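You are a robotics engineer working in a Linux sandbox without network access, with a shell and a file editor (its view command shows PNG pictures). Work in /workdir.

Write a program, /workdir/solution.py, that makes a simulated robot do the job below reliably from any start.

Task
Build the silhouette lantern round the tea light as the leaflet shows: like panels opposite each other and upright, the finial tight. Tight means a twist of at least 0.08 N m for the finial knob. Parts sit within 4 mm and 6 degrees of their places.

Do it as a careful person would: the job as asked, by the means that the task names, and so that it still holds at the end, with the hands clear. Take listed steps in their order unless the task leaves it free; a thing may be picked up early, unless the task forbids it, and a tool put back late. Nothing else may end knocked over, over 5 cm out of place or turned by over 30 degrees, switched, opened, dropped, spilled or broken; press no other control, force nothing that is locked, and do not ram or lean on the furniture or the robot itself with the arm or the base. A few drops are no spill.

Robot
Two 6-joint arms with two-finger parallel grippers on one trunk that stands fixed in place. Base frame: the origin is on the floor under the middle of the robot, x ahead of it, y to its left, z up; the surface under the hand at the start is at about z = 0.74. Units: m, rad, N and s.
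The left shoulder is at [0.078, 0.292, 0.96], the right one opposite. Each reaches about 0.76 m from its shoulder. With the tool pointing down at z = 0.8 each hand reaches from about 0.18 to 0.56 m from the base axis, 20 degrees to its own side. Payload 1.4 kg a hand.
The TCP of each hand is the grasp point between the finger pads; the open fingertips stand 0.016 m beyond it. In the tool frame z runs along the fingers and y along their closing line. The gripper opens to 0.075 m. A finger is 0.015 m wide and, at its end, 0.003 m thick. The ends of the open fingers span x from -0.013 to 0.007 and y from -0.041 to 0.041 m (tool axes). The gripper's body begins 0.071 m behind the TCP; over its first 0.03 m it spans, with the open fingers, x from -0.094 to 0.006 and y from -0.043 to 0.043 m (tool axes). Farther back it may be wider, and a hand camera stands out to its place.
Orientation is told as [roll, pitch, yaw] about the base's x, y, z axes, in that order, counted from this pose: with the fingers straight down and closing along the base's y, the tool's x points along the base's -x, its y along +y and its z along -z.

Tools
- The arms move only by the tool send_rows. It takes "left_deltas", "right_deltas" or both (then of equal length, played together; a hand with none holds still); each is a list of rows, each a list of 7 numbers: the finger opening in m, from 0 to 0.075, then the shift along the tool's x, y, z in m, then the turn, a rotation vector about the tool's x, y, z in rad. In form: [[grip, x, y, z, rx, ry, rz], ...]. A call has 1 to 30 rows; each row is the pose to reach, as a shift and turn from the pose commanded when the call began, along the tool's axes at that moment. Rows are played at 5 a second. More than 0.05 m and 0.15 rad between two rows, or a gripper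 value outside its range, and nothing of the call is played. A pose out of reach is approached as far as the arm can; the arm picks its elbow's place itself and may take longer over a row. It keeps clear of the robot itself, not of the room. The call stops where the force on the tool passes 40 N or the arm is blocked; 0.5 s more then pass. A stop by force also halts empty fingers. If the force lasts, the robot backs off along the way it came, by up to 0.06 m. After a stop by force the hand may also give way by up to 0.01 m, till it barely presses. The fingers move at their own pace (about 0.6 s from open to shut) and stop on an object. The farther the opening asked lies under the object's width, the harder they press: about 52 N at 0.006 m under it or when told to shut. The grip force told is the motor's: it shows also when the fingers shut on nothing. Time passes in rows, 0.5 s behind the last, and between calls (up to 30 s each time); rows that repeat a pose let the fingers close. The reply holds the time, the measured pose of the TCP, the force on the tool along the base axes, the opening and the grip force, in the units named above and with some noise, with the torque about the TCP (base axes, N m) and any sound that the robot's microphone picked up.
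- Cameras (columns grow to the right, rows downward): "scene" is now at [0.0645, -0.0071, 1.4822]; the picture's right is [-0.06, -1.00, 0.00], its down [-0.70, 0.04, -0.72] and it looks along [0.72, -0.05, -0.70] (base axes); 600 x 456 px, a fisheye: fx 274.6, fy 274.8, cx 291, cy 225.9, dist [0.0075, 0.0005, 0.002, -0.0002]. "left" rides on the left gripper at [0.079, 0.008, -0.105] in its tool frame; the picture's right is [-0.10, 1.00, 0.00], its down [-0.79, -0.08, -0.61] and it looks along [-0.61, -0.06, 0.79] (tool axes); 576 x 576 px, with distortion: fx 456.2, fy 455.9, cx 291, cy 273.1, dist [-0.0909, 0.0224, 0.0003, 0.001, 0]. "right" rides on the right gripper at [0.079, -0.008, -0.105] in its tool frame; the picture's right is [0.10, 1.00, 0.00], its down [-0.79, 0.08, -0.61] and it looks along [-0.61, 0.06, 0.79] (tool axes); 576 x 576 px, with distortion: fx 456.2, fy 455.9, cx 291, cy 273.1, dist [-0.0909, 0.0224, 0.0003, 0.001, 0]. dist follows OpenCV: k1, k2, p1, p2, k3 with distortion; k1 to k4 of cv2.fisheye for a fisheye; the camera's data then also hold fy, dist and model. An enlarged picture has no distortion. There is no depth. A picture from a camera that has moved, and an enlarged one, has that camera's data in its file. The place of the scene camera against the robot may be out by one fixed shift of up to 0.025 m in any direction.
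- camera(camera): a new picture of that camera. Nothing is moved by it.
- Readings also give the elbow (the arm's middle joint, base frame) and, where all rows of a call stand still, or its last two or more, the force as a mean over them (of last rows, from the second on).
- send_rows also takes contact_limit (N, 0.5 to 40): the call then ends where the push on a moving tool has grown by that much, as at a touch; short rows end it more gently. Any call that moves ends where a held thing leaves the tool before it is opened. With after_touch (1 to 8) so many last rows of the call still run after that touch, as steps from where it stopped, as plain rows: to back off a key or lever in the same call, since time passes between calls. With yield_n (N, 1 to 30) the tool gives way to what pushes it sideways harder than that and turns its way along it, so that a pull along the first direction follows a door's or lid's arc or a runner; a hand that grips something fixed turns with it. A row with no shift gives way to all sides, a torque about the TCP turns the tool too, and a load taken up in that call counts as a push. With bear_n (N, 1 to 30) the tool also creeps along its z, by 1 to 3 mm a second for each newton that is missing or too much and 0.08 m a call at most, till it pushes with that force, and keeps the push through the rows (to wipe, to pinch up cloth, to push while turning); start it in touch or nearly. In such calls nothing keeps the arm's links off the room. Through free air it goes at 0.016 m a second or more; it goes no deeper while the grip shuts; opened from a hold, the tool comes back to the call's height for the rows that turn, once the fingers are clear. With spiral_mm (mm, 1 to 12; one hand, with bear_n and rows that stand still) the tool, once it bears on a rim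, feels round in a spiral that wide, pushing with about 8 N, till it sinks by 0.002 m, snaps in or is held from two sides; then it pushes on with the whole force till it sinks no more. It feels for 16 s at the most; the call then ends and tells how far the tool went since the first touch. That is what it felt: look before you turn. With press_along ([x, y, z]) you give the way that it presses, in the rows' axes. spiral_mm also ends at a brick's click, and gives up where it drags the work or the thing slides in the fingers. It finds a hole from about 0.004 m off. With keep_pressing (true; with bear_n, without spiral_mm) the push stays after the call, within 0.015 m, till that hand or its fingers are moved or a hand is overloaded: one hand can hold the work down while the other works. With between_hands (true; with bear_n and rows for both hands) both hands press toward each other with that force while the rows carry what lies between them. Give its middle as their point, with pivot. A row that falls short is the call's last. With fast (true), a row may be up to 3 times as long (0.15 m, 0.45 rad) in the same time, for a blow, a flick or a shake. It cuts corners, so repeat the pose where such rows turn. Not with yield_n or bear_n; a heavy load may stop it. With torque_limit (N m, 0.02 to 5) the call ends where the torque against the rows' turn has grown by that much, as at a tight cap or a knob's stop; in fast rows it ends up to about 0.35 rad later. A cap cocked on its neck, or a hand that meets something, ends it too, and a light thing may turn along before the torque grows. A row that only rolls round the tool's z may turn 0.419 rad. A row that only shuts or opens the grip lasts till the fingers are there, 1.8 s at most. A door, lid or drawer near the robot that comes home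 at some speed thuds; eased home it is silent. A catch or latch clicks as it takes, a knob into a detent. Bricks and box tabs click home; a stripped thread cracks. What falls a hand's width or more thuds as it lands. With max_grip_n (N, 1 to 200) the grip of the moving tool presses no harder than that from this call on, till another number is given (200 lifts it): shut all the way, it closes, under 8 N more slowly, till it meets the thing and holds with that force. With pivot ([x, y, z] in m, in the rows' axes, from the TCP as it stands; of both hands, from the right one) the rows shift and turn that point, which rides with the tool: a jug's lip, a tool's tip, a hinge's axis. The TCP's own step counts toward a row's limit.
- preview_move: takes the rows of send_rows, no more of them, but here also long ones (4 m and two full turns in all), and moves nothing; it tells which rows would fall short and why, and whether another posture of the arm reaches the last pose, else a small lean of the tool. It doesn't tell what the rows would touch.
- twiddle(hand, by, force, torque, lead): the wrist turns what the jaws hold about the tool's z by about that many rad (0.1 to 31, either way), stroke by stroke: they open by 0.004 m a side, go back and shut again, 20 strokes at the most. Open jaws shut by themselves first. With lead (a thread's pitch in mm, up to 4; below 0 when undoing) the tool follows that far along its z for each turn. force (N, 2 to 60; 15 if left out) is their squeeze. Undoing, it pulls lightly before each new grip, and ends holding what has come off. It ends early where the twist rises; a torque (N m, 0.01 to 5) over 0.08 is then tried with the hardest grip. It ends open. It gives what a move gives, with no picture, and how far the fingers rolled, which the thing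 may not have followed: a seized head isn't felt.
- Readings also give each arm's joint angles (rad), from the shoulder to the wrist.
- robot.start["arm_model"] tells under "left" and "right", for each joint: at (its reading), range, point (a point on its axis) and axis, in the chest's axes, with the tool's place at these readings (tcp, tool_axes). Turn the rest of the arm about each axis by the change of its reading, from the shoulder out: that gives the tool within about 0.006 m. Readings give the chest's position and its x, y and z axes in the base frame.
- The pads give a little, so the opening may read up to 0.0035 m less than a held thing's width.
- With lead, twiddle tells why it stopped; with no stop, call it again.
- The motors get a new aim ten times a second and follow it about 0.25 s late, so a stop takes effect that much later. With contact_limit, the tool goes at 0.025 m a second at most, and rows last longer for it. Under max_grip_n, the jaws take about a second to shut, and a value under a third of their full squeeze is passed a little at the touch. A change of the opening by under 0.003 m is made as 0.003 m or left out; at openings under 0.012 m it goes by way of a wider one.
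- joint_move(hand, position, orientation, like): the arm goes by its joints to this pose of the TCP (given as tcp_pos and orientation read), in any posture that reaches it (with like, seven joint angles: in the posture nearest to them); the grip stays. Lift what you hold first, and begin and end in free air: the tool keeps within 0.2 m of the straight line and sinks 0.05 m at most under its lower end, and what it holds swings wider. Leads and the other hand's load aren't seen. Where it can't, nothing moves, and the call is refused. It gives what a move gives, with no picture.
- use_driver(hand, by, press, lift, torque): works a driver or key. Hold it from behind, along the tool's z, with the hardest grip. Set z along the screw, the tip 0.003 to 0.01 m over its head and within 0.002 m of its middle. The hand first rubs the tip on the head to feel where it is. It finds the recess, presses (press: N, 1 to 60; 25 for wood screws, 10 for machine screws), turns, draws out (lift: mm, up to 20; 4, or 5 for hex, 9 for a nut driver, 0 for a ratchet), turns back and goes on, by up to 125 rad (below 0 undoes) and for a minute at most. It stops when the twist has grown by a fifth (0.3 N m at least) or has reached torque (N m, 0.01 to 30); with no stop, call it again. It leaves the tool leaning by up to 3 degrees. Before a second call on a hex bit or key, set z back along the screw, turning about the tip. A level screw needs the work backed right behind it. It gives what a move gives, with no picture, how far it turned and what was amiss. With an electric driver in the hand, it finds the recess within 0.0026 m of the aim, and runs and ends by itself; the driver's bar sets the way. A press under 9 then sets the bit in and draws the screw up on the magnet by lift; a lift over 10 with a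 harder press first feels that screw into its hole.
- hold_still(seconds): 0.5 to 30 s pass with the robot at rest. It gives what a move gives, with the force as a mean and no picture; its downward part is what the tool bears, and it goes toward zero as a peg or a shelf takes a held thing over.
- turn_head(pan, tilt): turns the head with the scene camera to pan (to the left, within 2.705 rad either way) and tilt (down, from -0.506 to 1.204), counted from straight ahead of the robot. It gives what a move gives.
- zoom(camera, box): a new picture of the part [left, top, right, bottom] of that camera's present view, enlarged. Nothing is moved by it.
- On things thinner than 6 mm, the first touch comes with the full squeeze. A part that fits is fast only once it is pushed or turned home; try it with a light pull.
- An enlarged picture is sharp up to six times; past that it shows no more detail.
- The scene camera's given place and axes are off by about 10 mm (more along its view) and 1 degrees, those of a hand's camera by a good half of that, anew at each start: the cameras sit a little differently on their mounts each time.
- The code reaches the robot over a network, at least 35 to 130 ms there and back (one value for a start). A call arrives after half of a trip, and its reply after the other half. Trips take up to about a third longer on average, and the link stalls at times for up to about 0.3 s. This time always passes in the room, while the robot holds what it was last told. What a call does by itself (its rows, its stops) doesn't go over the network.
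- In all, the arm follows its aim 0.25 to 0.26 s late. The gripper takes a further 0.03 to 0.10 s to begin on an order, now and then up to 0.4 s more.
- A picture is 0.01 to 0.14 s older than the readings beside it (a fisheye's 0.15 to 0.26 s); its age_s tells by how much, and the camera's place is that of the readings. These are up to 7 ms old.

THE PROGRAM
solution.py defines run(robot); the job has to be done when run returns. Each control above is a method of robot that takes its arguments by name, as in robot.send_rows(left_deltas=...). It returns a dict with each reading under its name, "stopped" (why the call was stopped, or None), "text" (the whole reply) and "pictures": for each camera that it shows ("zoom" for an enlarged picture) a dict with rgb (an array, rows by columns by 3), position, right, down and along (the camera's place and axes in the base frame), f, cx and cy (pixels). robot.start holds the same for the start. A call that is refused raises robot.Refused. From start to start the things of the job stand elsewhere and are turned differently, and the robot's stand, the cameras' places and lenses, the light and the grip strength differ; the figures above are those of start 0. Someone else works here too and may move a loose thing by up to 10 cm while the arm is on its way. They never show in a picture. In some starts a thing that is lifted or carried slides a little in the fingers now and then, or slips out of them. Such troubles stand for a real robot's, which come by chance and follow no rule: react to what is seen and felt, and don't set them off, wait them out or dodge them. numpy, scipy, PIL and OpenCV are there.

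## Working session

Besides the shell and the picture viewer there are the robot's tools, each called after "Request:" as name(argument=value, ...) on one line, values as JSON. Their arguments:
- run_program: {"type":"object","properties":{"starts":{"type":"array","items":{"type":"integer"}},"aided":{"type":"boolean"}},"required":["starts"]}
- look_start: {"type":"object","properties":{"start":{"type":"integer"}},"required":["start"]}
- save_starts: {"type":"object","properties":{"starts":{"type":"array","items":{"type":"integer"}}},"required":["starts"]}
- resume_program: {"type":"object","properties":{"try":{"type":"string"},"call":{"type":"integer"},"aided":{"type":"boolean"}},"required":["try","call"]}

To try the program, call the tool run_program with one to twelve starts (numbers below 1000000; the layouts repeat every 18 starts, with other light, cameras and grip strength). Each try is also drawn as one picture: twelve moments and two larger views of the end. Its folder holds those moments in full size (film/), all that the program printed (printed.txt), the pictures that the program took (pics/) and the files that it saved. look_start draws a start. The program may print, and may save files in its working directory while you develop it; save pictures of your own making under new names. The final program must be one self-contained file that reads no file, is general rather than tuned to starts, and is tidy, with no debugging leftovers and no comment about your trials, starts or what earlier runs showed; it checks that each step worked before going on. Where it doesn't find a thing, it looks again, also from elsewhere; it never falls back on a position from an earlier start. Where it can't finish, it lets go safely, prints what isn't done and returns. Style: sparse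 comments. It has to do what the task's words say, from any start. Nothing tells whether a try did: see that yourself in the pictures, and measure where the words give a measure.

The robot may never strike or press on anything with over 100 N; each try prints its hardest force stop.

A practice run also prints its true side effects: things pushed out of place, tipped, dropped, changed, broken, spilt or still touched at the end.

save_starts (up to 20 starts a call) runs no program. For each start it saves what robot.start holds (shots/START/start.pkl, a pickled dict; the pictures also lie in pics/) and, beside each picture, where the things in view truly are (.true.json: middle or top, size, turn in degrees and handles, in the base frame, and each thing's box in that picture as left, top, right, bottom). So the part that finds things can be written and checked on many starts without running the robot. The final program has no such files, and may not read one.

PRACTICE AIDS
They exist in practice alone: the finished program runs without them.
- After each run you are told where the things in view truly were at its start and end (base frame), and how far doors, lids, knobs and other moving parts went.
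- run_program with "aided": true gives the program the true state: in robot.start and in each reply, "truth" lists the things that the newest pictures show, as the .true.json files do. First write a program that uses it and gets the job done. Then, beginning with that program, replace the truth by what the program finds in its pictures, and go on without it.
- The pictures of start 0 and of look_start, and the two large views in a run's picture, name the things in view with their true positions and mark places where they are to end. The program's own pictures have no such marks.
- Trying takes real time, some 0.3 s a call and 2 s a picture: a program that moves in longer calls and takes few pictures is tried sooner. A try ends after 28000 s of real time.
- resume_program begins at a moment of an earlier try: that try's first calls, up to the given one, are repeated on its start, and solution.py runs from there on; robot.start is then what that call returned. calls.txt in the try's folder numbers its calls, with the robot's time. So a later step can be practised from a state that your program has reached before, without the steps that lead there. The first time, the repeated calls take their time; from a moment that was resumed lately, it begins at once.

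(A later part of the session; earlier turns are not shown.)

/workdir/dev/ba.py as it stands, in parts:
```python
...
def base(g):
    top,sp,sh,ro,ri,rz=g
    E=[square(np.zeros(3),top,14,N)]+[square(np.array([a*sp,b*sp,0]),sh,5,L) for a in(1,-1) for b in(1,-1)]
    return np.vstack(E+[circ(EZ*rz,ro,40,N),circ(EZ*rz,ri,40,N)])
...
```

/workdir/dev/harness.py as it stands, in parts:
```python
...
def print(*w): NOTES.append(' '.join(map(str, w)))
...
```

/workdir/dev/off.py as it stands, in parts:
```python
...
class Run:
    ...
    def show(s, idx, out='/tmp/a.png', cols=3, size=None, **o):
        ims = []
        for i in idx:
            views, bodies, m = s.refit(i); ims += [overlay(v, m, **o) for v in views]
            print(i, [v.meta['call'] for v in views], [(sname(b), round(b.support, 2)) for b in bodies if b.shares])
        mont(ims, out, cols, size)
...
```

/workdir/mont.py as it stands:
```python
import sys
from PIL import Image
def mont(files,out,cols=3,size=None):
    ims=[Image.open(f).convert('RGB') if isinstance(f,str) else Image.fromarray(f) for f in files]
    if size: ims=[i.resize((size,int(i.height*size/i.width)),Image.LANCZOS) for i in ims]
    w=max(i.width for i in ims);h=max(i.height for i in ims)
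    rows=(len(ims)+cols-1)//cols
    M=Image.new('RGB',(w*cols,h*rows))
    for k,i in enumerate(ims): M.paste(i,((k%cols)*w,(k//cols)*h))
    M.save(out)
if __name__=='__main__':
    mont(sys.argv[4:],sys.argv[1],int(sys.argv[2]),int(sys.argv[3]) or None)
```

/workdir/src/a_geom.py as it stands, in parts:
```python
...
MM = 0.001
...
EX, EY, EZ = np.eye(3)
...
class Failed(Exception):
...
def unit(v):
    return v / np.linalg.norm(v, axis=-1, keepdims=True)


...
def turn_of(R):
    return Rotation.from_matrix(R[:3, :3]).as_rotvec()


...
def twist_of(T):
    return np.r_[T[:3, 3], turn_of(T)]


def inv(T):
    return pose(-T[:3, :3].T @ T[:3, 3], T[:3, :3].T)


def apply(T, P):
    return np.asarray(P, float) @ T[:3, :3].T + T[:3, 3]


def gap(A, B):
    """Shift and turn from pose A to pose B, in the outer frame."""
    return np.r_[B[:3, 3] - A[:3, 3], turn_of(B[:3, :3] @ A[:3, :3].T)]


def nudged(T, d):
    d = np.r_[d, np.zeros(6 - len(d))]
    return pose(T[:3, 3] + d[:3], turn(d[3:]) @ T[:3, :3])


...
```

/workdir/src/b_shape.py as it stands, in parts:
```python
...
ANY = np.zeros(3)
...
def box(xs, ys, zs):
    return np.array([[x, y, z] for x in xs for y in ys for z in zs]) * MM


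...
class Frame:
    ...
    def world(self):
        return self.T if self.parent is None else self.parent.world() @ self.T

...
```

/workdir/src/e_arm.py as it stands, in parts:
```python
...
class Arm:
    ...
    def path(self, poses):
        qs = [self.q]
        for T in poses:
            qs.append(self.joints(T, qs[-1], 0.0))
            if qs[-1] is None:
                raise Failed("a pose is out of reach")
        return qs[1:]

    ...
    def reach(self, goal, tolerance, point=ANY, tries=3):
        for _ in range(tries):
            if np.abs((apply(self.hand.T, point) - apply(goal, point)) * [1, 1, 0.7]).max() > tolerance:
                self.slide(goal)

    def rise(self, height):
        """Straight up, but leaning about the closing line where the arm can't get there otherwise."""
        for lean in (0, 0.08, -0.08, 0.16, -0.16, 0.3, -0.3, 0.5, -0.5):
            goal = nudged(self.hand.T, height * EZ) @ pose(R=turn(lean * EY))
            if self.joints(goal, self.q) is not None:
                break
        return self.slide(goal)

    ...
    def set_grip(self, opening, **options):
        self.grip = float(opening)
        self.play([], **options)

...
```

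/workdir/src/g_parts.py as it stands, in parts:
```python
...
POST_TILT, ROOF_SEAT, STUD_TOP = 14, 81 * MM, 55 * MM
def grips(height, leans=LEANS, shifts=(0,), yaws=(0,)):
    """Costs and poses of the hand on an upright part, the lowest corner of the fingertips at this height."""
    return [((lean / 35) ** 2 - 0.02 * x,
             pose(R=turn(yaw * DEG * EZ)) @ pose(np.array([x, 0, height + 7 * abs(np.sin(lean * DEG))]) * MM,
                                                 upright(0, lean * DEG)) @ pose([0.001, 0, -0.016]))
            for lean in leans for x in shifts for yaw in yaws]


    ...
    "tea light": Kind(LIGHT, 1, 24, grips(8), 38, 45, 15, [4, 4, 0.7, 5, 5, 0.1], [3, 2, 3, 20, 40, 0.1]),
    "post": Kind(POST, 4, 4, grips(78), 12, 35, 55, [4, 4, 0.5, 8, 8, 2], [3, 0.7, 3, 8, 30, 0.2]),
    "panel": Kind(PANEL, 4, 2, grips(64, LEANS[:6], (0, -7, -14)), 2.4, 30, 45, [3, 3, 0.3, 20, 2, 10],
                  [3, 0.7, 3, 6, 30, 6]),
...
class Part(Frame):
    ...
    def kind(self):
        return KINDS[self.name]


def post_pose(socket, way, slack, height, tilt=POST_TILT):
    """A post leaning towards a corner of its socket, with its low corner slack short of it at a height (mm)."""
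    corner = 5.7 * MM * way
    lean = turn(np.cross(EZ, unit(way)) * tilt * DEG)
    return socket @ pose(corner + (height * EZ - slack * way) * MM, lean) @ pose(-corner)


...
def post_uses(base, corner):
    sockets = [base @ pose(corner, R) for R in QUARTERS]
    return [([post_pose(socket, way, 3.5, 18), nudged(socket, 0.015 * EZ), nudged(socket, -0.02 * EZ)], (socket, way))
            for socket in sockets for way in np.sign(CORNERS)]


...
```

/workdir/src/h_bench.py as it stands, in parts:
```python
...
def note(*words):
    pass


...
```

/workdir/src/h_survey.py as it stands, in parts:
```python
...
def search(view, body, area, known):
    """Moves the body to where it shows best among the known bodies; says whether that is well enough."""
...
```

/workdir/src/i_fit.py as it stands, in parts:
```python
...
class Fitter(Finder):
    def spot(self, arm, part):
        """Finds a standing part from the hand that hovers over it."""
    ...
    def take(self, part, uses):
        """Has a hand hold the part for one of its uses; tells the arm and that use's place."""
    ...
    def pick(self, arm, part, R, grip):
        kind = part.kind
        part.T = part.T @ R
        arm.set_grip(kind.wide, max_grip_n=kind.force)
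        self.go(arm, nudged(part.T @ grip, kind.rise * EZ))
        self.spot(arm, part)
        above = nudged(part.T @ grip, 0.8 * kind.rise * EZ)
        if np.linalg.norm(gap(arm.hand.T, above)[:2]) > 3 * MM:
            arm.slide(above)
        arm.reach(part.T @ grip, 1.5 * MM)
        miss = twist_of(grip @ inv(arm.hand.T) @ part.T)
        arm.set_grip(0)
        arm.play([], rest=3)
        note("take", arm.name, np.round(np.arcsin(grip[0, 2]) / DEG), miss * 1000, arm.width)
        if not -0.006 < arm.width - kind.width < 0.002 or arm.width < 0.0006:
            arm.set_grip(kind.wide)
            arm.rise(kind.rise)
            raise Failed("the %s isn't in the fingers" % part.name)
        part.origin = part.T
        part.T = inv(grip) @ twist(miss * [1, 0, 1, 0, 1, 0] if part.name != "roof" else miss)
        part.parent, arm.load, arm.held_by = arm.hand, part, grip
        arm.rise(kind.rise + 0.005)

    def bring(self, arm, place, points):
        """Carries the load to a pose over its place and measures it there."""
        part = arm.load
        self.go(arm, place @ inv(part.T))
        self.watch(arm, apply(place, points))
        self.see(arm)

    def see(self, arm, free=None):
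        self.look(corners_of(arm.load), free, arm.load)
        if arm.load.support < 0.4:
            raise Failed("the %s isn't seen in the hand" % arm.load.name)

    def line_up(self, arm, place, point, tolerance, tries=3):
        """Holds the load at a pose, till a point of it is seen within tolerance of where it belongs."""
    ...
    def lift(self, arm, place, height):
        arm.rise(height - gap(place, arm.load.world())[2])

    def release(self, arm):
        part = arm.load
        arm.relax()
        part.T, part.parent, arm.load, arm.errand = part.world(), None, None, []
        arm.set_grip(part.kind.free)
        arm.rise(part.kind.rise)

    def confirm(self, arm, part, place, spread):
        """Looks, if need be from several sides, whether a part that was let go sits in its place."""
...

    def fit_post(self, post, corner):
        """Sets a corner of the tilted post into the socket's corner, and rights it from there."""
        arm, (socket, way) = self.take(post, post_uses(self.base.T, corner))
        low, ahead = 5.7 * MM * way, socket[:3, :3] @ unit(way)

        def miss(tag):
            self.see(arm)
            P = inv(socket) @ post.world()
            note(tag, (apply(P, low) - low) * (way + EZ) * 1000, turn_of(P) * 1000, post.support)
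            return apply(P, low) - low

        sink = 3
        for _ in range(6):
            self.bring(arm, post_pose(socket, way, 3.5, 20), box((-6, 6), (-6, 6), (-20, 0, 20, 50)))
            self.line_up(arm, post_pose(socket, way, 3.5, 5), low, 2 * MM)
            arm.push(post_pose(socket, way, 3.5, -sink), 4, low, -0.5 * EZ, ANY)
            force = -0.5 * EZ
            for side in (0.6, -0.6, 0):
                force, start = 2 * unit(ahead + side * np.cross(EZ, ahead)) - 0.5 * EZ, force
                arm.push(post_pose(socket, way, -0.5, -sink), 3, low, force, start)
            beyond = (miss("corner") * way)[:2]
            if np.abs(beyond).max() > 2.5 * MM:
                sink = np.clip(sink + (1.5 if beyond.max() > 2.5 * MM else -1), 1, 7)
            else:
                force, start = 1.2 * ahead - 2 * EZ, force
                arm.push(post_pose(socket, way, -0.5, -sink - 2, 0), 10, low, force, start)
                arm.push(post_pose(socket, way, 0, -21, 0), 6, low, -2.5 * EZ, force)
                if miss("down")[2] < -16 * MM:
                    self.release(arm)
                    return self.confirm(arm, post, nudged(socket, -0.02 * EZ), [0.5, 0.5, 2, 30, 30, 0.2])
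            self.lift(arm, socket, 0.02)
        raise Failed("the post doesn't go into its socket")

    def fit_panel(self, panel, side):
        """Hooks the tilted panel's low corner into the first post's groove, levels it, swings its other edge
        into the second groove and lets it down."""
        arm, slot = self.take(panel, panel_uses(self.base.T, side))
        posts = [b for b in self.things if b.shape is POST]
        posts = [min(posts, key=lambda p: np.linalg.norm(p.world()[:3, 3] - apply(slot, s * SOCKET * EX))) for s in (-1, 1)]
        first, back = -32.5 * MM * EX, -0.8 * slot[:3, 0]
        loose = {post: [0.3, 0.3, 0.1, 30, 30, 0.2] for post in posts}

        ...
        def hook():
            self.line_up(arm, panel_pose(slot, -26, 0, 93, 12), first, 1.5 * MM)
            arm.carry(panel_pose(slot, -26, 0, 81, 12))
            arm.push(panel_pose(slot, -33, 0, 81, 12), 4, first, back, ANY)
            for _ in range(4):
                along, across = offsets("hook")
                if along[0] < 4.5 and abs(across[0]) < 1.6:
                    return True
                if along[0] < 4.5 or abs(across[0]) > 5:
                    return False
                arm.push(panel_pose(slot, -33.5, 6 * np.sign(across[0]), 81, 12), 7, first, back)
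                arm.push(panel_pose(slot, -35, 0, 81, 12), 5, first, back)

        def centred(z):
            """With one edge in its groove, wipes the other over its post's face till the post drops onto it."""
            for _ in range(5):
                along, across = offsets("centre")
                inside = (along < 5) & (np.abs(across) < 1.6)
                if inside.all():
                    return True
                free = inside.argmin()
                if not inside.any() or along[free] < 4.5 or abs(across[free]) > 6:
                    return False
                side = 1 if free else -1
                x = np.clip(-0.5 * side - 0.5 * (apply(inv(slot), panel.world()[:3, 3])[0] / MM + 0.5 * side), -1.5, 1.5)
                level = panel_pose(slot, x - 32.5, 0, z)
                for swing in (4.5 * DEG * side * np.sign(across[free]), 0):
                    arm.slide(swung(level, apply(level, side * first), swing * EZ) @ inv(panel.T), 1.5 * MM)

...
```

```bash
cd /workdir && sed -n '/checkpoint 7 /,/checkpoint 8 /p' runs/022_start44/notes.txt | grep -v "slid" | cut -c1-130; sed -n '/checkpoint 3 /,/checkpoint 4 /p' runs/022_start51/notes.txt | grep -v "slid" | cut -c1-110;  sed -n '/checkpoint 6 /,/checkpoint 7 /p' runs/022_start51/notes.txt | grep -v "slid\|line up" | cut -c1-130 | head -16
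```

```text
## checkpoint 7 call 306 t 484.3
 309 f168 spot panel 0.9 [  0.9   1.8  -0.2 -65.6   0.   11.7]
 313 f168 take right 10.0 [-0.7 -0.8 -0.7 -0.7  1.3  0.6] 0.0011
 321 f174 line up [-0.88 -0.58  0.21] [-0.1  1.6 -3.2] 0.72
 325 f177 hook [-34.6   0.7  78.1] tops [-34.8  -0.4] [38.5 -0.8] [0.73 0.91 0.78]
 329 f180 centre [-33.8  -1.8  75.7] tops [-35.6   0.3] [38.5  1.8] [0.77 0.91 0.78]
 333 f183 centre [-35.1  -1.8  72.8] tops [-35.9   0.2] [38.2  0.1] [0.78 0.91 0.74]
 337 f186 centre [-32.6  -1.2  73.6] tops [-36.1   0.3] [35.6  0.2] [0.77 0.93 0.71]
 340 f189 centre [-33.7   1.   43.4] tops [-36.2  -0.4] [36.6 -1.7] [0.77 0.9  0.8 ]
 348 f195 line up [-1.  -0.3 -1.6] [ 1.3  6.1 -3.3] 0.72
 352 f198 hook [-31.9   2.2  80.6] tops [-37.9  -2.5] [35.3 -2.5] [0.73 0.92 0.8 ]
 356 f201 hook [-35.4  -0.9  82.2] tops [-34.8  -0.5] [38.1  0.4] [0.7  0.9  0.73]
 360 f204 centre [-32.4   0.   77.8] tops [-36.   -0.5] [38.8 -0.7] [0.77 0.91 0.88]
 364 f207 centre [-32.8   1.   76.7] tops [-35.8  -0.5] [35.9 -0.7] [0.77 0.92 0.69]
 367 f210 centre [-31.9   0.4  46.4] tops [-36.6  -0.5] [35.4 -1.9] [0.76 0.93 0.74]
 374 f216 line up [-0.2  -0.29  0.21] [ 0.   2.2 -2.3] 0.72
 378 f219 hook [-35.1   0.   81.1] tops [-34.8  -0.3] [38.1 -0.7] [0.73 0.89 0.76]
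 382 f222 centre [-32.4   1.7  77.8] tops [-36.   -0.4] [38.8 -2.4] [0.78 0.94 0.87]
 386 f225 centre [-33.6  -1.   75.1] tops [-35.6   0.2] [36.8  0.2] [0.77 0.92 0.71]
 389 f228 centre [-31.5   0.4  47.3] tops [-36.8  -0.4] [35.6 -1.7] [0.75 0.93 0.66]
 398 f234 line up [1.1 0.8 0.5] [ 1.8 -2.5 -2.2] 0.73
 402 f237 hook [-34.8  -0.3  80.9] tops [-34.9  -0.1] [37.9 -0.3] [0.72 0.91 0.75]
 406 f240 centre [-33.1  -1.3  75.7] tops [-35.6   0.4] [38.7  1. ] [0.77 0.91 0.8 ]
 410 f243 centre [-33.6  -0.5  73.8] tops [-35.7  -0.2] [36.9 -0.6] [0.77 0.92 0.74]
 413 f246 centre [-32.3   0.3  46.3] tops [-36.2  -0.5] [35.6 -0.9] [0.78 0.92 0.75]
 421 f252 confirm panel 0.84 [0.  0.5 0.  3.5 1.4 0.4]
## checkpoint 8 call 421 t 631.0
## checkpoint 3 call 221 t 403.2
 224 f96 spot post 0.49 [ 1.4 -0.9  0.8 -1.1 14.   1.1]
 227 f96 take left 10.0 [-1.9  1.6 -1.8  3.9  5.1  3.2] 0.0111
 233 f97 watch 9 0.74 0.95
 238 f103 line up [-1.2  1.1  0. ] [17.4  6.6  6.4] 0.85
 244 f106 corner [-1.1 -0.  -1.7] [ 174.  -168.4   -0.8] 0.87
 248 f109 down [3.3 3.9 0.8] [-1.6  6.   6.5] 0.85
 255 f115 line up [0.31 0.99 0.4 ] [ 9.1  3.  -4. ] 0.89
 261 f118 corner [-1.3 -0.2 -2.8] [ 171.5 -183.3    0.4] 0.85
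 265 f122 down [ -1.4   0.4 -14.5] [  0.2 -38.3   4.2] 0.85
 272 f128 line up [2.1 0.4 1.3] [ 2.1 -1.4  1. ] 0.89
 275 f131 line up [ 1.8  0.4 -0.6] [-5.1 -1.1  2. ] 0.88
 281 f134 corner [-2.2 -0.  -2.3] [ 174.  -192.8    1.1] 0.93
 285 f137 down [2.1 2.9 0.3] [ 4.9 11.8  5.4] 0.91
 292 f143 line up [-0.4  0.5 -1.3] [ 5.5  3.9 -2. ] 0.85
 298 f146 corner [-1.8 -0.1 -2.4] [ 172.7 -189.2    2.5] 0.9
 302 f149 down [7.3 7.1 0.6] [-6.1 17.3  8.1] 0.91
 312 f155 line up [ 0.34 -0.73 -0.17] [-4.7 -2.5 -2.2] 0.88
 318 f159 corner [-1.7 -0.1 -2.5] [ 173.6 -191.7    3. ] 0.88
 322 f162 down [4.5 4.7 0.5] [-0.3 15.2 10. ] 0.91
 329 f168 line up [-1.3  0.4  0.9] [-0.9  2.9 -4. ] 0.88
 335 f171 corner [-2.2 -0.3 -3.5] [ 171.8 -191.1   -0.7] 0.91
 339 f174 down [ -2.3   0.6 -19.5] [-3.6 -3.5  5.4] 0.89
 344 f177 confirm post 0.92 [ -0.3  -0.8   0.3 -10.    0.    0. ]
## checkpoint 4 call 344 t 570.5
## checkpoint 6 call 437 t 697.7
 441 f236 spot panel 0.65 [  1.6  -1.7  -0.1  32.9   0.2 -15.9]
 447 f236 take right 10.0 [ -1.1 -36.1 -17.  -92.1  -0.4   2.1] 0.0
 449 f236 TROUBLE the panel isn't in the fingers
 462 f236 base moved 0.73 [-0.5  0.7 -0.   0.   0.  -1.9]
 462 f236 found roof None 0.7 0.0 [ -84.8 -164.6  -26.1   -0.     0.  -216.9]
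 462 f236 found panel butterfly 0.78 -0.0104 [  -3.5 -150.2  -25.9  -98.7  -98.8 1567.9]
 462 f236 found panel butterfly 0.76 0.0096 [  87.1 -250.4  -25.8 -102.6 -102.9 1565. ]
 462 f236 found panel fir 0.76 1.01 [  -3.  -250.6  -25.8 -105.2 -105.2 1568.5]
 462 f236 found finial None 0.63 0.0 [ -7.2 150.7 -26.1   0.    0.   -2.1]
## checkpoint 6+ call 462 t 735.6
 465 f237 spot panel 0.66 [ 4.  -0.7 -0.1 -1.3 -0.2  5.9]
 469 f237 take right 10.0 [-0.8 -0.4  1.3  1.2  0.9 -0.9] 0.0013
 474 f238 watch 80 0.64 0.71
 495 f253 hook [-35.1   1.   84.6] tops [-35.1  -0.1] [38.8 -0.6] [0.79 0.78 0.85]
 499 f256 centre [-36.6  -2.1  87.4] tops [-32.    1.8] [40.9  3.1] [0.83 0.78 0.85]
```

```bash
cd /workdir && python3 - <<'E'
import sys,glob,re; sys.path.insert(0,'/workdir/dev')
from off import *
r=Run('022_start51')
for c in range(438,450):
    e=r.log[c]; d=e[2]
    print(c,e[0],len(e[1].get('right_deltas',[])),len(e[1].get('left_deltas',[])),d.get('right_tcp_pos'),d.get('right_orientation'),d.get('right_wrist_force'),d.get('right_gripper_width'))
r.show([235],cols=1,size=500)
rows=[]
for f in sorted(glob.glob('runs/0[12][1289]_*/notes.txt')):
    if f[5:8] in('011','012'): continue
    L=[l for l in open(f) if re.search(r' (corner|down) \[',l) and 'light' not in l and 'roof' not in l and l.count('[')==2 and len(l.split('[')[2].split(']')[0].split())==3]
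    for a,b in zip(L,L[1:]):
        if 'corner' in a and 'down' in b:
            v=[float(x) for x in a.split('[')[1].split(']')[0].split()]; z=float(b.split('[')[1].split(']')[0].split()[2])
            rows.append((min(v[:2]),max(v[:2]),v[2],z))
rows=np.array(rows); ok=rows[:,3]<-16
print(len(rows),'fail',rows[~ok].tolist()); print('ok min',np.sort(rows[ok,0])[:14],'max',np.sort(rows[ok,1])[-8:],'z',np.sort(rows[ok,2])[-10:]); print(rows[ok][np.argsort(rows[ok,0])[:10]].tolist())
E
```

```text
438 send_rows 1 0 [0.4105, -0.0821, 0.8911] [0.031, -0.255, 1.599] [0.2, 0.6, -3.4] 0.0202
439 send_rows 30 0 [0.3667, -0.3049, 0.8665] [0.033, -0.167, -1.421] [5.0, 0.7, 0.2] 0.0202
440 send_rows 2 0 [0.3657, -0.3153, 0.861] [0.044, -0.18, -1.545] [5.2, 1.4, 0.8] 0.0202
441 zoom 0 0 None None None None
442 send_rows 4 0 [0.3609, -0.3099, 0.8529] [0.078, -0.164, -1.562] [4.7, -0.5, 0.0] 0.0202
443 send_rows 6 0 [0.3808, -0.3122, 0.8471] [0.159, -0.164, -1.587] [-1.3, 0.1, 19.3] 0.0202
444 send_rows 6 0 [0.3802, -0.3127, 0.8472] [0.157, -0.166, -1.578] [-1.5, 0.8, 17.9] 0.02
445 send_rows 6 0 [0.3805, -0.3111, 0.847] [0.159, -0.164, -1.58] [-1.7, -0.9, 18.7] 0.0202
446 send_rows 1 0 [0.3711, -0.311, 0.8455] [0.12, -0.164, -1.572] [-2.9, -0.8, 21.5] 0.0
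447 send_rows 3 0 [0.3711, -0.311, 0.8455] [0.12, -0.164, -1.572] [-2.5, 0.3, 21.5] 0.0
448 send_rows 1 0 [0.3484, -0.3101, 0.8166] [0.021, -0.164, -1.56] [1.5, 0.1, 1.0] 0.02
449 send_rows 6 0 [0.3566, -0.3116, 0.8532] [0.041, -0.166, -1.566] [-0.4, -0.5, -2.8] 0.02
235 [441] [('PANEL', np.float64(0.65))]
93 fail [[-0.0, 0.3, -1.4, 0.8], [0.8, 1.2, -0.6, 0.6], [0.38, 0.96, -0.66, 0.4], [-0.5, -0.2, -2.4, 0.7], [-0.1, 0.2, -1.2, -14.0], [0.93, 0.96, -0.4, 1.1], [-2.2, -0.5, -3.6, 0.2], [-1.1, -0.0, -1.7, 0.8], [-1.3, -0.2, -2.8, -14.5], [-2.2, -0.0, -2.3, 0.3], [-1.8, -0.1, -2.4, 0.6], [-1.7, -0.1, -2.5, 0.5]]
ok min [-2.2 -1.4 -1.1 -1.  -0.9 -0.9 -0.9 -0.8 -0.8 -0.8 -0.8 -0.8 -0.8 -0.7] max [0.87 0.88 0.89 1.   1.1  1.2  1.2  1.2 ] z [-0.59 -0.51 -0.5  -0.37 -0.28 -0.2  -0.2  -0.2  -0.18  0.  ]
[[-2.2, -0.3, -3.5, -19.5], [-1.4, -0.8, -5.8, -20.1], [-1.1, -0.7, -5.2, -19.8], [-1.0, -0.8, -5.4, -19.9], [-0.9, -0.6, -5.3, -19.7], [-0.9, -0.9, -5.5, -20.1], [-0.9, -0.6, -4.4, -19.5], [-0.8, -0.1, -3.9, -20.2], [-0.8, 1.2, 0.0, -19.5], [-0.8, -0.4, -5.3, -19.6]]
```

View /tmp/a.png

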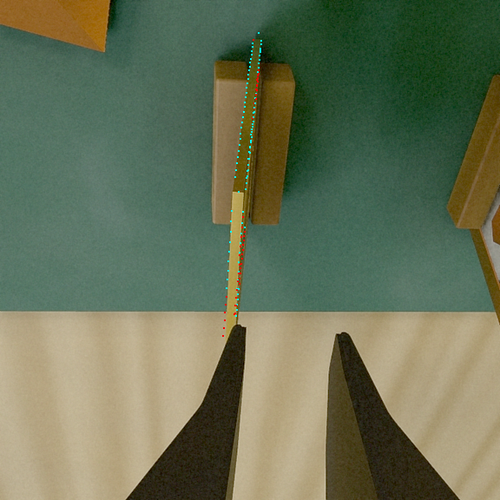

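```bash
cd /workdir && cat > /tmp/ed.py <<'E'
def sub(p,a,b):
    s=open(p).read(); assert s.count(a)==1,(p,a,s.count(a)); open(p,'w').write(s.replace(a,b))
def cut(p,a,b,new):
    s=open(p).read(); i=s.index(a); j=s.index(b,i) if b else len(s); open(p,'w').write(s[:i]+new+s[j:])
E
cp /tmp/ed.py dev/ed.py; python3 - <<'E'
from dev.ed import *
p='src/i_fit.py'
cut(p,"    def fit_post(","    def fit_panel(",'''    def fit_post(self, post, corner):
        """Sets a corner of the tilted post into the socket's corner, and rights it from there."""
        arm, (socket, way) = self.take(post, post_uses(self.base.T, corner))
        low, ahead = 5.7 * MM * way, socket[:3, :3] @ unit(way)

        def offset(tag):
            """How far the low corner stands beyond its place, towards the two walls and up (mm)."""
            self.see(arm)
            P = inv(socket) @ post.world()
            note(tag, (apply(P, low) - low) * (way + EZ) * 1000, turn_of(P) * 1000, post.support)
            return (apply(P, low) - low) * (way + EZ) / MM

        def push(aim, tilt, rows, force, start):
            arm.push(nudged(post_pose(socket, way, 0, 0, tilt), socket[:3, :3] @ (aim * (way + EZ)) * MM), rows, low, force, start)

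        sink = 3
        for _ in range(6):
            self.bring(arm, post_pose(socket, way, 3.5, 20), box((-6, 6), (-6, 6), (-20, 0, 20, 50)))
            self.line_up(arm, post_pose(socket, way, 3.5, 5), low, 2 * MM)
            aim, force = np.array([0.5, 0.5, -sink]), -0.5 * EZ
            push(aim - [4, 4, 0], POST_TILT, 4, force, ANY)
            for last in (False, False, True):
                for side in (0.6, -0.6, 0):
                    force, start = 2 * unit(ahead + side * np.cross(EZ, ahead)) - 0.5 * EZ, force
                    push(aim, POST_TILT, 3, force, start)
                beyond = offset("corner")
                short = beyond[:2] < -0.95
                if last or beyond[:2].max() > 2.5 or not short.any() and beyond[2] < -1.5:
                    break
                aim += [*(2 * short), -1.5 * (not short.any())]
            if np.abs(beyond[:2]).max() < 2.5:
                force, start = 1.2 * ahead - 2 * EZ, force
                push(aim - 2 * EZ, 0, 10, force, start)
                push(-21 * EZ, 0, 6, -2.5 * EZ, force)
                if offset("down")[2] < -16:
                    self.release(arm)
                    return self.confirm(arm, post, nudged(socket, -0.02 * EZ), [0.5, 0.5, 2, 30, 30, 0.2])
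            else:
                sink = np.clip(sink + (1.5 if beyond[:2].max() > 2.5 else -1), 1, 7)
            self.lift(arm, socket, 0.02)
        raise Failed("the post doesn't go into its socket")

''')
sub(p,"inside = (along < 5) & (np.abs(across) < 1.6)","inside = (along > 1) & (along < 5) & (np.abs(across) < np.where(along < 4.4, 3, 1.6))")
sub(p,"""                if along[0] < 4.5 and abs(across[0]) < 1.6:""","""                if 1 < along[0] < 4.5 and abs(across[0]) < 1.8:""")
cut(p,"        self.spot(arm, part)\n","        arm.set_grip(0)",'''        self.spot(arm, part)
        arm.reach(nudged(part.T @ grip, kind.rise * EZ), 2.5 * MM)
        for _ in range(3):
            arm.reach(part.T @ grip, 1.5 * MM, tries=1)
            miss = twist_of(grip @ inv(arm.hand.T) @ part.T)
            if np.linalg.norm(gap(arm.hand.T, part.T @ grip)[:3]) > 0.009:
                arm.rise(kind.rise / 2)
                raise Failed("the fingers don't get round the " + part.name)
''')
p='src/g_parts.py'
sub(p,"grips(78), 12, 35, 55","grips(78), 12, 40, 55")
sub(p,"2.4, 30, 45,","2.4, 34, 45,")
sub(p,"nudged(socket, 0.015 * EZ)","nudged(socket, 0.02 * EZ)")
E
sed -n '/checkpoint 10 /,$p' runs/022_start43/notes.txt | grep -v "slid\|stroke" | cut -c1-120 | head -24; sed -n '/checkpoint 1 /,/checkpoint 2 /p' runs/022_start52/notes.txt | cut -c1-100|grep -v "line up"; sed -n '/checkpoint 6+/,/checkpoint 7 /p' runs/022_start51/notes.txt | cut -c1-100 | head -16
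```

```text
## checkpoint 10 call 465 t 757.4
 468 f264 spot finial 0.82 [-0.5  1.8 -0.1  5.6 -1.9  0. ]
 473 f264 take left 40.0 [-0.5   0.12 -0.76  0.17  0.59  0.79] 0.0248
 479 f265 watch 22 0.65 0.89
 490 f276 line up [-0.4  0.5 -2.1] [-1.7  5.4  0.2] 0.85
 495 f279 line up [0.73 0.3  0.22] [-4.2 -0.7  3. ] 0.86
 502 f282 line up [-0.3  0.3 -4.9] [ 5.1  9.3 -2.3] 0.83
 505 f287 down [ 0.1 -0.1 -1.1] [   0.8   -0.6   81.8    0.8    1.  1575. ] 0.82 0.73
 508 f292 turned [  6.5  11.4 -25.8] [   4.1   -0.6   82.1   28.9  -16.  1559.5] 0.44 0.48
 520 f303 line up [-0.31  0.59 -0.83] [ 2.5  5.7 -0.7] 0.85
 523 f308 down [ 0.  -0.1 -1. ] [   1.3   -0.6   81.4    0.7    1.2 1571.2] 0.87 0.73
 526 f313 turned [-0.2  0.1 -1.2] [   2.9    0.7   81.2    2.7   -1.9 1545.2] 0.85 0.74
 528 f313 ends 0.9 -0.7
 531 f318 regrip [-3.4  5.5  0.9] [-0.  -0.1 -1.3] [   0.5    0.6   81.2    1.5    0.8 1560.2] 0.85 0.73
 539 f323 regrip [-1.4  3.2 -5.3] [-0.  -0.  -1.5] [  -0.7    1.1   81.4    0.2    3.1 1573.7] 0.82 0.74
 547 f328 regrip [-0.5  1.4 -5.3] [-0.  -0.  -1.8] [   0.8    0.9   81.4    0.     2.1 1565.1] 0.82 0.72
 557 f333 regrip [-1.7  1.4 -3.3] [-0. -0. -2.] [   0.6    0.4   81.2    0.8    0.9 1559.4] 0.85 0.71
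 567 f338 regrip [-1.6 -0.5 -2.7] [-0.  -0.  -2.3] [  -0.    -0.1   81.3    1.4    0.1 1584.3] 0.83 0.75
 575 f343 regrip [-2.6  1.1 -0.6] [-0.1 -0.  -2.5] [  -1.4    0.7   81.3    0.7    1.8 1572.5] 0.82 0.75
 585 f348 regrip [-1.4 -0.3 -0.3] [-0.  -0.  -2.8] [  -1.    -0.4   81.4    0.7    1.7 1576.9] 0.79 0.79
 592 f353 regrip [-0.8  4.1 -2.3] [-0. -0. -3.] [  -1.     1.2   81.3    0.5    2.5 1569.3] 0.83 0.74
 602 f358 regrip [ 0.96 -0.6  -0.08] [ 0.  -0.1 -3.3] [  -0.7    1.2   81.4    0.9    1.1 1581.5] 0.74 0.76
 609 f363 regrip [ 0.3   0.06 -0.37] [ 0.  -0.1 -3.6] [  -0.5    1.2   81.2    1.2    1.1 1565.4] 0.81 0.75
 616 f368 regrip [-0.51  0.78 -0.19] [ 0.  -0.1 -3.8] [  -0.9    1.1   81.3    1.2    1.6 1571.8] 0.79 0.75
## checkpoint 1 call 92 t 199.9
  96 f42 spot post 0.88 [-4.  -0.9 -1.5  3.1 -1.5  0. ]
 100 f42 take left 30.0 [0.2 0.5 0.1 2.8 0.2 2.2] 0.0115
 105 f43 watch 12 0.55 0.95
 119 f52 corner [ 5.2 18.2 -0.4] [ 135.8 -177.2  -15.4] 0.95
 135 f61 corner [ 5.5 16.8 -0.3] [ 137.4 -175.5  -17.6] 0.97
 151 f73 corner [-1.1 -0.7 -5.2] [ 170.4 -179.8   -0.5] 0.93
 155 f76 down [ -0.1   0.1 -19.8] [7.5 3.6 7.9] 0.96
 160 f79 confirm post 0.93 [ 0.2 -0.1  0.2  3.3 -0.5  0. ]
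## checkpoint 2 call 160 t 292.8
## checkpoint 6+ call 462 t 735.6
 465 f237 spot panel 0.66 [ 4.  -0.7 -0.1 -1.3 -0.2  5.9]
 469 f237 take right 10.0 [-0.8 -0.4  1.3  1.2  0.9 -0.9] 0.0013
 474 f238 watch 80 0.64 0.71
 481 f244 line up [-1.5 -1.2 -2. ] [-1.4  4.2 -4.1] 0.78
 488 f247 line up [-4.8 -4.7 -5.6] [-13.   11.7   8.5] 0.7
 491 f250 line up [0.5 1.1 1.1] [ 0.2 -0.5 -4.2] 0.69
 495 f253 hook [-35.1   1.   84.6] tops [-35.1  -0.1] [38.8 -0.6] [0.79 0.78 0.85]
 499 f256 centre [-36.6  -2.1  87.4] tops [-32.    1.8] [40.9  3.1] [0.83 0.78 0.85]
 507 f262 line up [-1.3 -0.4 -1.3] [-0.4  8.6 -5.4] 0.75
 511 f265 hook [-31.2   5.   81.9] tops [-38.4  -4. ] [35.6 -5. ] [0.8  0.8  0.92]
 515 f268 hook [-34.7  -1.8  80.8] tops [-35.5  -0.1] [38.3  2.7] [0.81 0.85 0.93]
 519 f271 centre [-34.   -0.8  76. ] tops [-35.9   0.3] [38.5  1.9] [0.8  0.79 0.86]
 523 f274 centre [-33.2  -0.6  75.1] tops [-36.1   0.5] [36.5  0.1] [0.85 0.89 0.89]
 526 f278 slid? 0.68 0.68 [  2.    0.    0.2  -0.  -25.   -0. ] 0.69
 526 f278 centre [-32.7   0.7  41.8] tops [-36.5   0.3] [36.2  0.2] [0.84 0.88 0.83]
```

```bash
cd /workdir && wc -l src/*.py dev/*.py && cat build.sh
```

```text
    98 src/a_geom.py
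    70 src/b_shape.py
   223 src/c_vision.py
   111 src/d_models.py
   250 src/e_arm.py
   125 src/f_room.py
   114 src/g_parts.py
   252 src/h_bench.py
   248 src/h_survey.py
   359 src/i_fit.py
    85 src/j_run.py
    25 dev/ba.py
    23 dev/ba2.py
    23 dev/basefit.py
    38 dev/common.py
     4 dev/ed.py
    25 dev/exp1.py
     6 dev/exp10.py
    60 dev/exp2.py
    65 dev/exp3.py
    55 dev/exp4.py
    12 dev/exp5.py
    77 dev/exp6.py
    11 dev/exp7.py
    16 dev/exp8.py
    21 dev/exp9.py
    28 dev/fake.py
    62 dev/fing.py
    30 dev/fric.py
    13 dev/grip.py
   126 dev/harness.py
    25 dev/kfit.py
    22 dev/kin.py
    50 dev/lash.py
    24 dev/main.py
    36 dev/off.py
     9 dev/pan.py
    27 dev/plans.py
    17 dev/plot.py
     6 dev/resume.py
     8 dev/sum.py
    64 dev/trk.py
  2943 total
#!/bin/bash
# ./build.sh            -> final solution.py ; ./build.sh exp.py -> dev build with harness + experiment
cd /workdir
if [ -z "$1" ]; then cat src/*.py > solution.py; else cat src/*.py dev/harness.py "$@" > solution.py; fi
python3 -m py_compile solution.py && wc -l solution.py
```

```bash
cd /workdir && cat src/a_geom.py src/b_shape.py
```

```text
from contextlib import suppress
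from functools import cached_property, lru_cache

import numpy as np
from PIL import Image, ImageDraw
from scipy import ndimage as ndi
from scipy.optimize import least_squares
from scipy.sparse.csgraph import dijkstra
from scipy.spatial import ConvexHull
from scipy.spatial.transform import Rotation

MM = 0.001
DEG = np.pi / 180
EX, EY, EZ = np.eye(3)
DOWN = np.diag([-1.0, 1.0, -1.0])


class Failed(Exception):
    pass


# ---------------------------------------------------------------- geometry

def unit(v):
    return v / np.linalg.norm(v, axis=-1, keepdims=True)


def turn(w):
    a = np.sqrt(w[0] ** 2 + w[1] ** 2 + w[2] ** 2)
    if a < 1e-12:
        return np.eye(3)
    k = np.array([[0, -w[2], w[1]], [w[2], 0, -w[0]], [-w[1], w[0], 0]]) / a
    return np.eye(3) + np.sin(a) * k + (1 - np.cos(a)) * k @ k


def turn_of(R):
    return Rotation.from_matrix(R[:3, :3]).as_rotvec()


def pose(p=(0, 0, 0), R=None):
    T = np.eye(4)
    T[:3, 3] = p
    if R is not None:
        T[:3, :3] = R
    return T


def twist(x):
    return pose(x[:3], turn(x[3:6]))


def twist_of(T):
    return np.r_[T[:3, 3], turn_of(T)]


def inv(T):
    return pose(-T[:3, :3].T @ T[:3, 3], T[:3, :3].T)


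def apply(T, P):
    return np.asarray(P, float) @ T[:3, :3].T + T[:3, 3]


def gap(A, B):
    """Shift and turn from pose A to pose B, in the outer frame."""
    return np.r_[B[:3, 3] - A[:3, 3], turn_of(B[:3, :3] @ A[:3, :3].T)]


def nudged(T, d):
    d = np.r_[d, np.zeros(6 - len(d))]
    return pose(T[:3, 3] + d[:3], turn(d[3:]) @ T[:3, :3])


def swung(T, point, w):
    """Pose T turned by the rotation vector w about a point of the outer frame."""
    return pose(point, turn(w)) @ pose(-np.asarray(point)) @ T


def between(A, B, n):
    return [nudged(A, gap(A, B) * k / n) for k in range(1, n + 1)]


def jacobian(fn, x, step=1e-6):
    y = fn(x)
    return y, np.stack([(fn(x + step * e) - y) / step for e in np.eye(len(x))], -1)


def wrap(a, period=2 * np.pi):
    return (a + period / 2) % period - period / 2


def level_axes(T):
    return turn(np.arctan2(T[1, 0], T[0, 0]) * EZ)


def squared(T, like, turns):
    """Pose T, turned about its z by whole parts of a turn to come nearest to another."""
    return max((T @ pose(R=turn(2 * np.pi * k / turns * EZ)) for k in range(turns)), key=lambda P: P[:3, 0] @ like[:3, 0])


# ---------------------------------------------------------------- shapes

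DARK = np.ones(3) / np.sqrt(3)
ANY = np.zeros(3)


def edge(a, b, face, out, behind=ANY, tint=ANY, step=3 * MM):
    """Samples of an edge: point, tangent, face normal, way off the face, a normal that has to
    look away from the camera, and the colour change met on leaving the face."""
    a, b = np.asarray(a, float), np.asarray(b, float)
    n = max(1, round(np.linalg.norm(b - a) / step))
    points = a + (b - a) * (0.05 + 0.9 * (np.arange(n)[:, None] + 0.5) / n)
    return np.c_[points, np.tile(np.r_[unit(b - a), face, out, behind, tint], (n, 1))]


def outline(points, tint=ANY, folds=None, step=3 * MM):
    """The edges of a convex piece: its silhouette and, if a tint is given for them, its sharp folds."""
    hull = ConvexHull(points)
    normals, found = hull.equations[:, :3], []
    for i, corners in enumerate(hull.simplices):
        for k, j in enumerate(hull.neighbors[i]):
            cos = normals[i] @ normals[j]
            if cos < 0.9999:
                a, b = hull.points[np.delete(corners, k)]
                out = unit(normals[j] - cos * normals[i])
                found.append(edge(a, b, normals[i], out, normals[j], tint, step))
                if folds is not None and cos < 0.9 and tuple(normals[i, ::-1]) > tuple(normals[j, ::-1]):
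                    found.append(edge(a, b, normals[i], out, -normals[j], folds, step))
    return np.vstack(found)


def square(centre, half, inward, tint, step):
    sign = -1 if inward else 1
    return np.vstack([edge(centre + half * (d - e), centre + half * (d + e), EZ, sign * d, ANY, tint, step)
                      for d, e in ((EX, EY), (EY, EX), (-EX, EY), (-EY, EX))])


def box(xs, ys, zs):
    return np.array([[x, y, z] for x in xs for y in ys for z in zs]) * MM


def lathe(profile, n=36):
    a = np.arange(n) * 2 * np.pi / n
    return np.vstack([np.c_[r * np.cos(a), r * np.sin(a), np.full(n, z)] for r, z in profile]) * MM


class Shape:
    """Convex pieces, which hide and obstruct, and the edges that are looked for in pictures."""

    def __init__(self, pieces, edges=(), black=False):
        self.pieces, self.black = pieces, black
        self.planes = [np.unique(ConvexHull(p).equations.round(7), axis=0) for p in pieces]
        self.edges = np.vstack(edges) if len(edges) else np.zeros((0, 18))


class Frame:
    """A pose, in the world or on a parent; with a spread it is free to be fitted."""

    def __init__(self, T, spread=None, parent=None, shape=None):
        self.T, self.parent, self.shape = T, parent, shape
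        self.spread = None if spread is None else np.asarray(spread, float) * MM
        self.support = 0.0

    def world(self):
        return self.T if self.parent is None else self.parent.world() @ self.T

    def chain(self):
        return [self] + (self.parent.chain() if self.parent else [])
```

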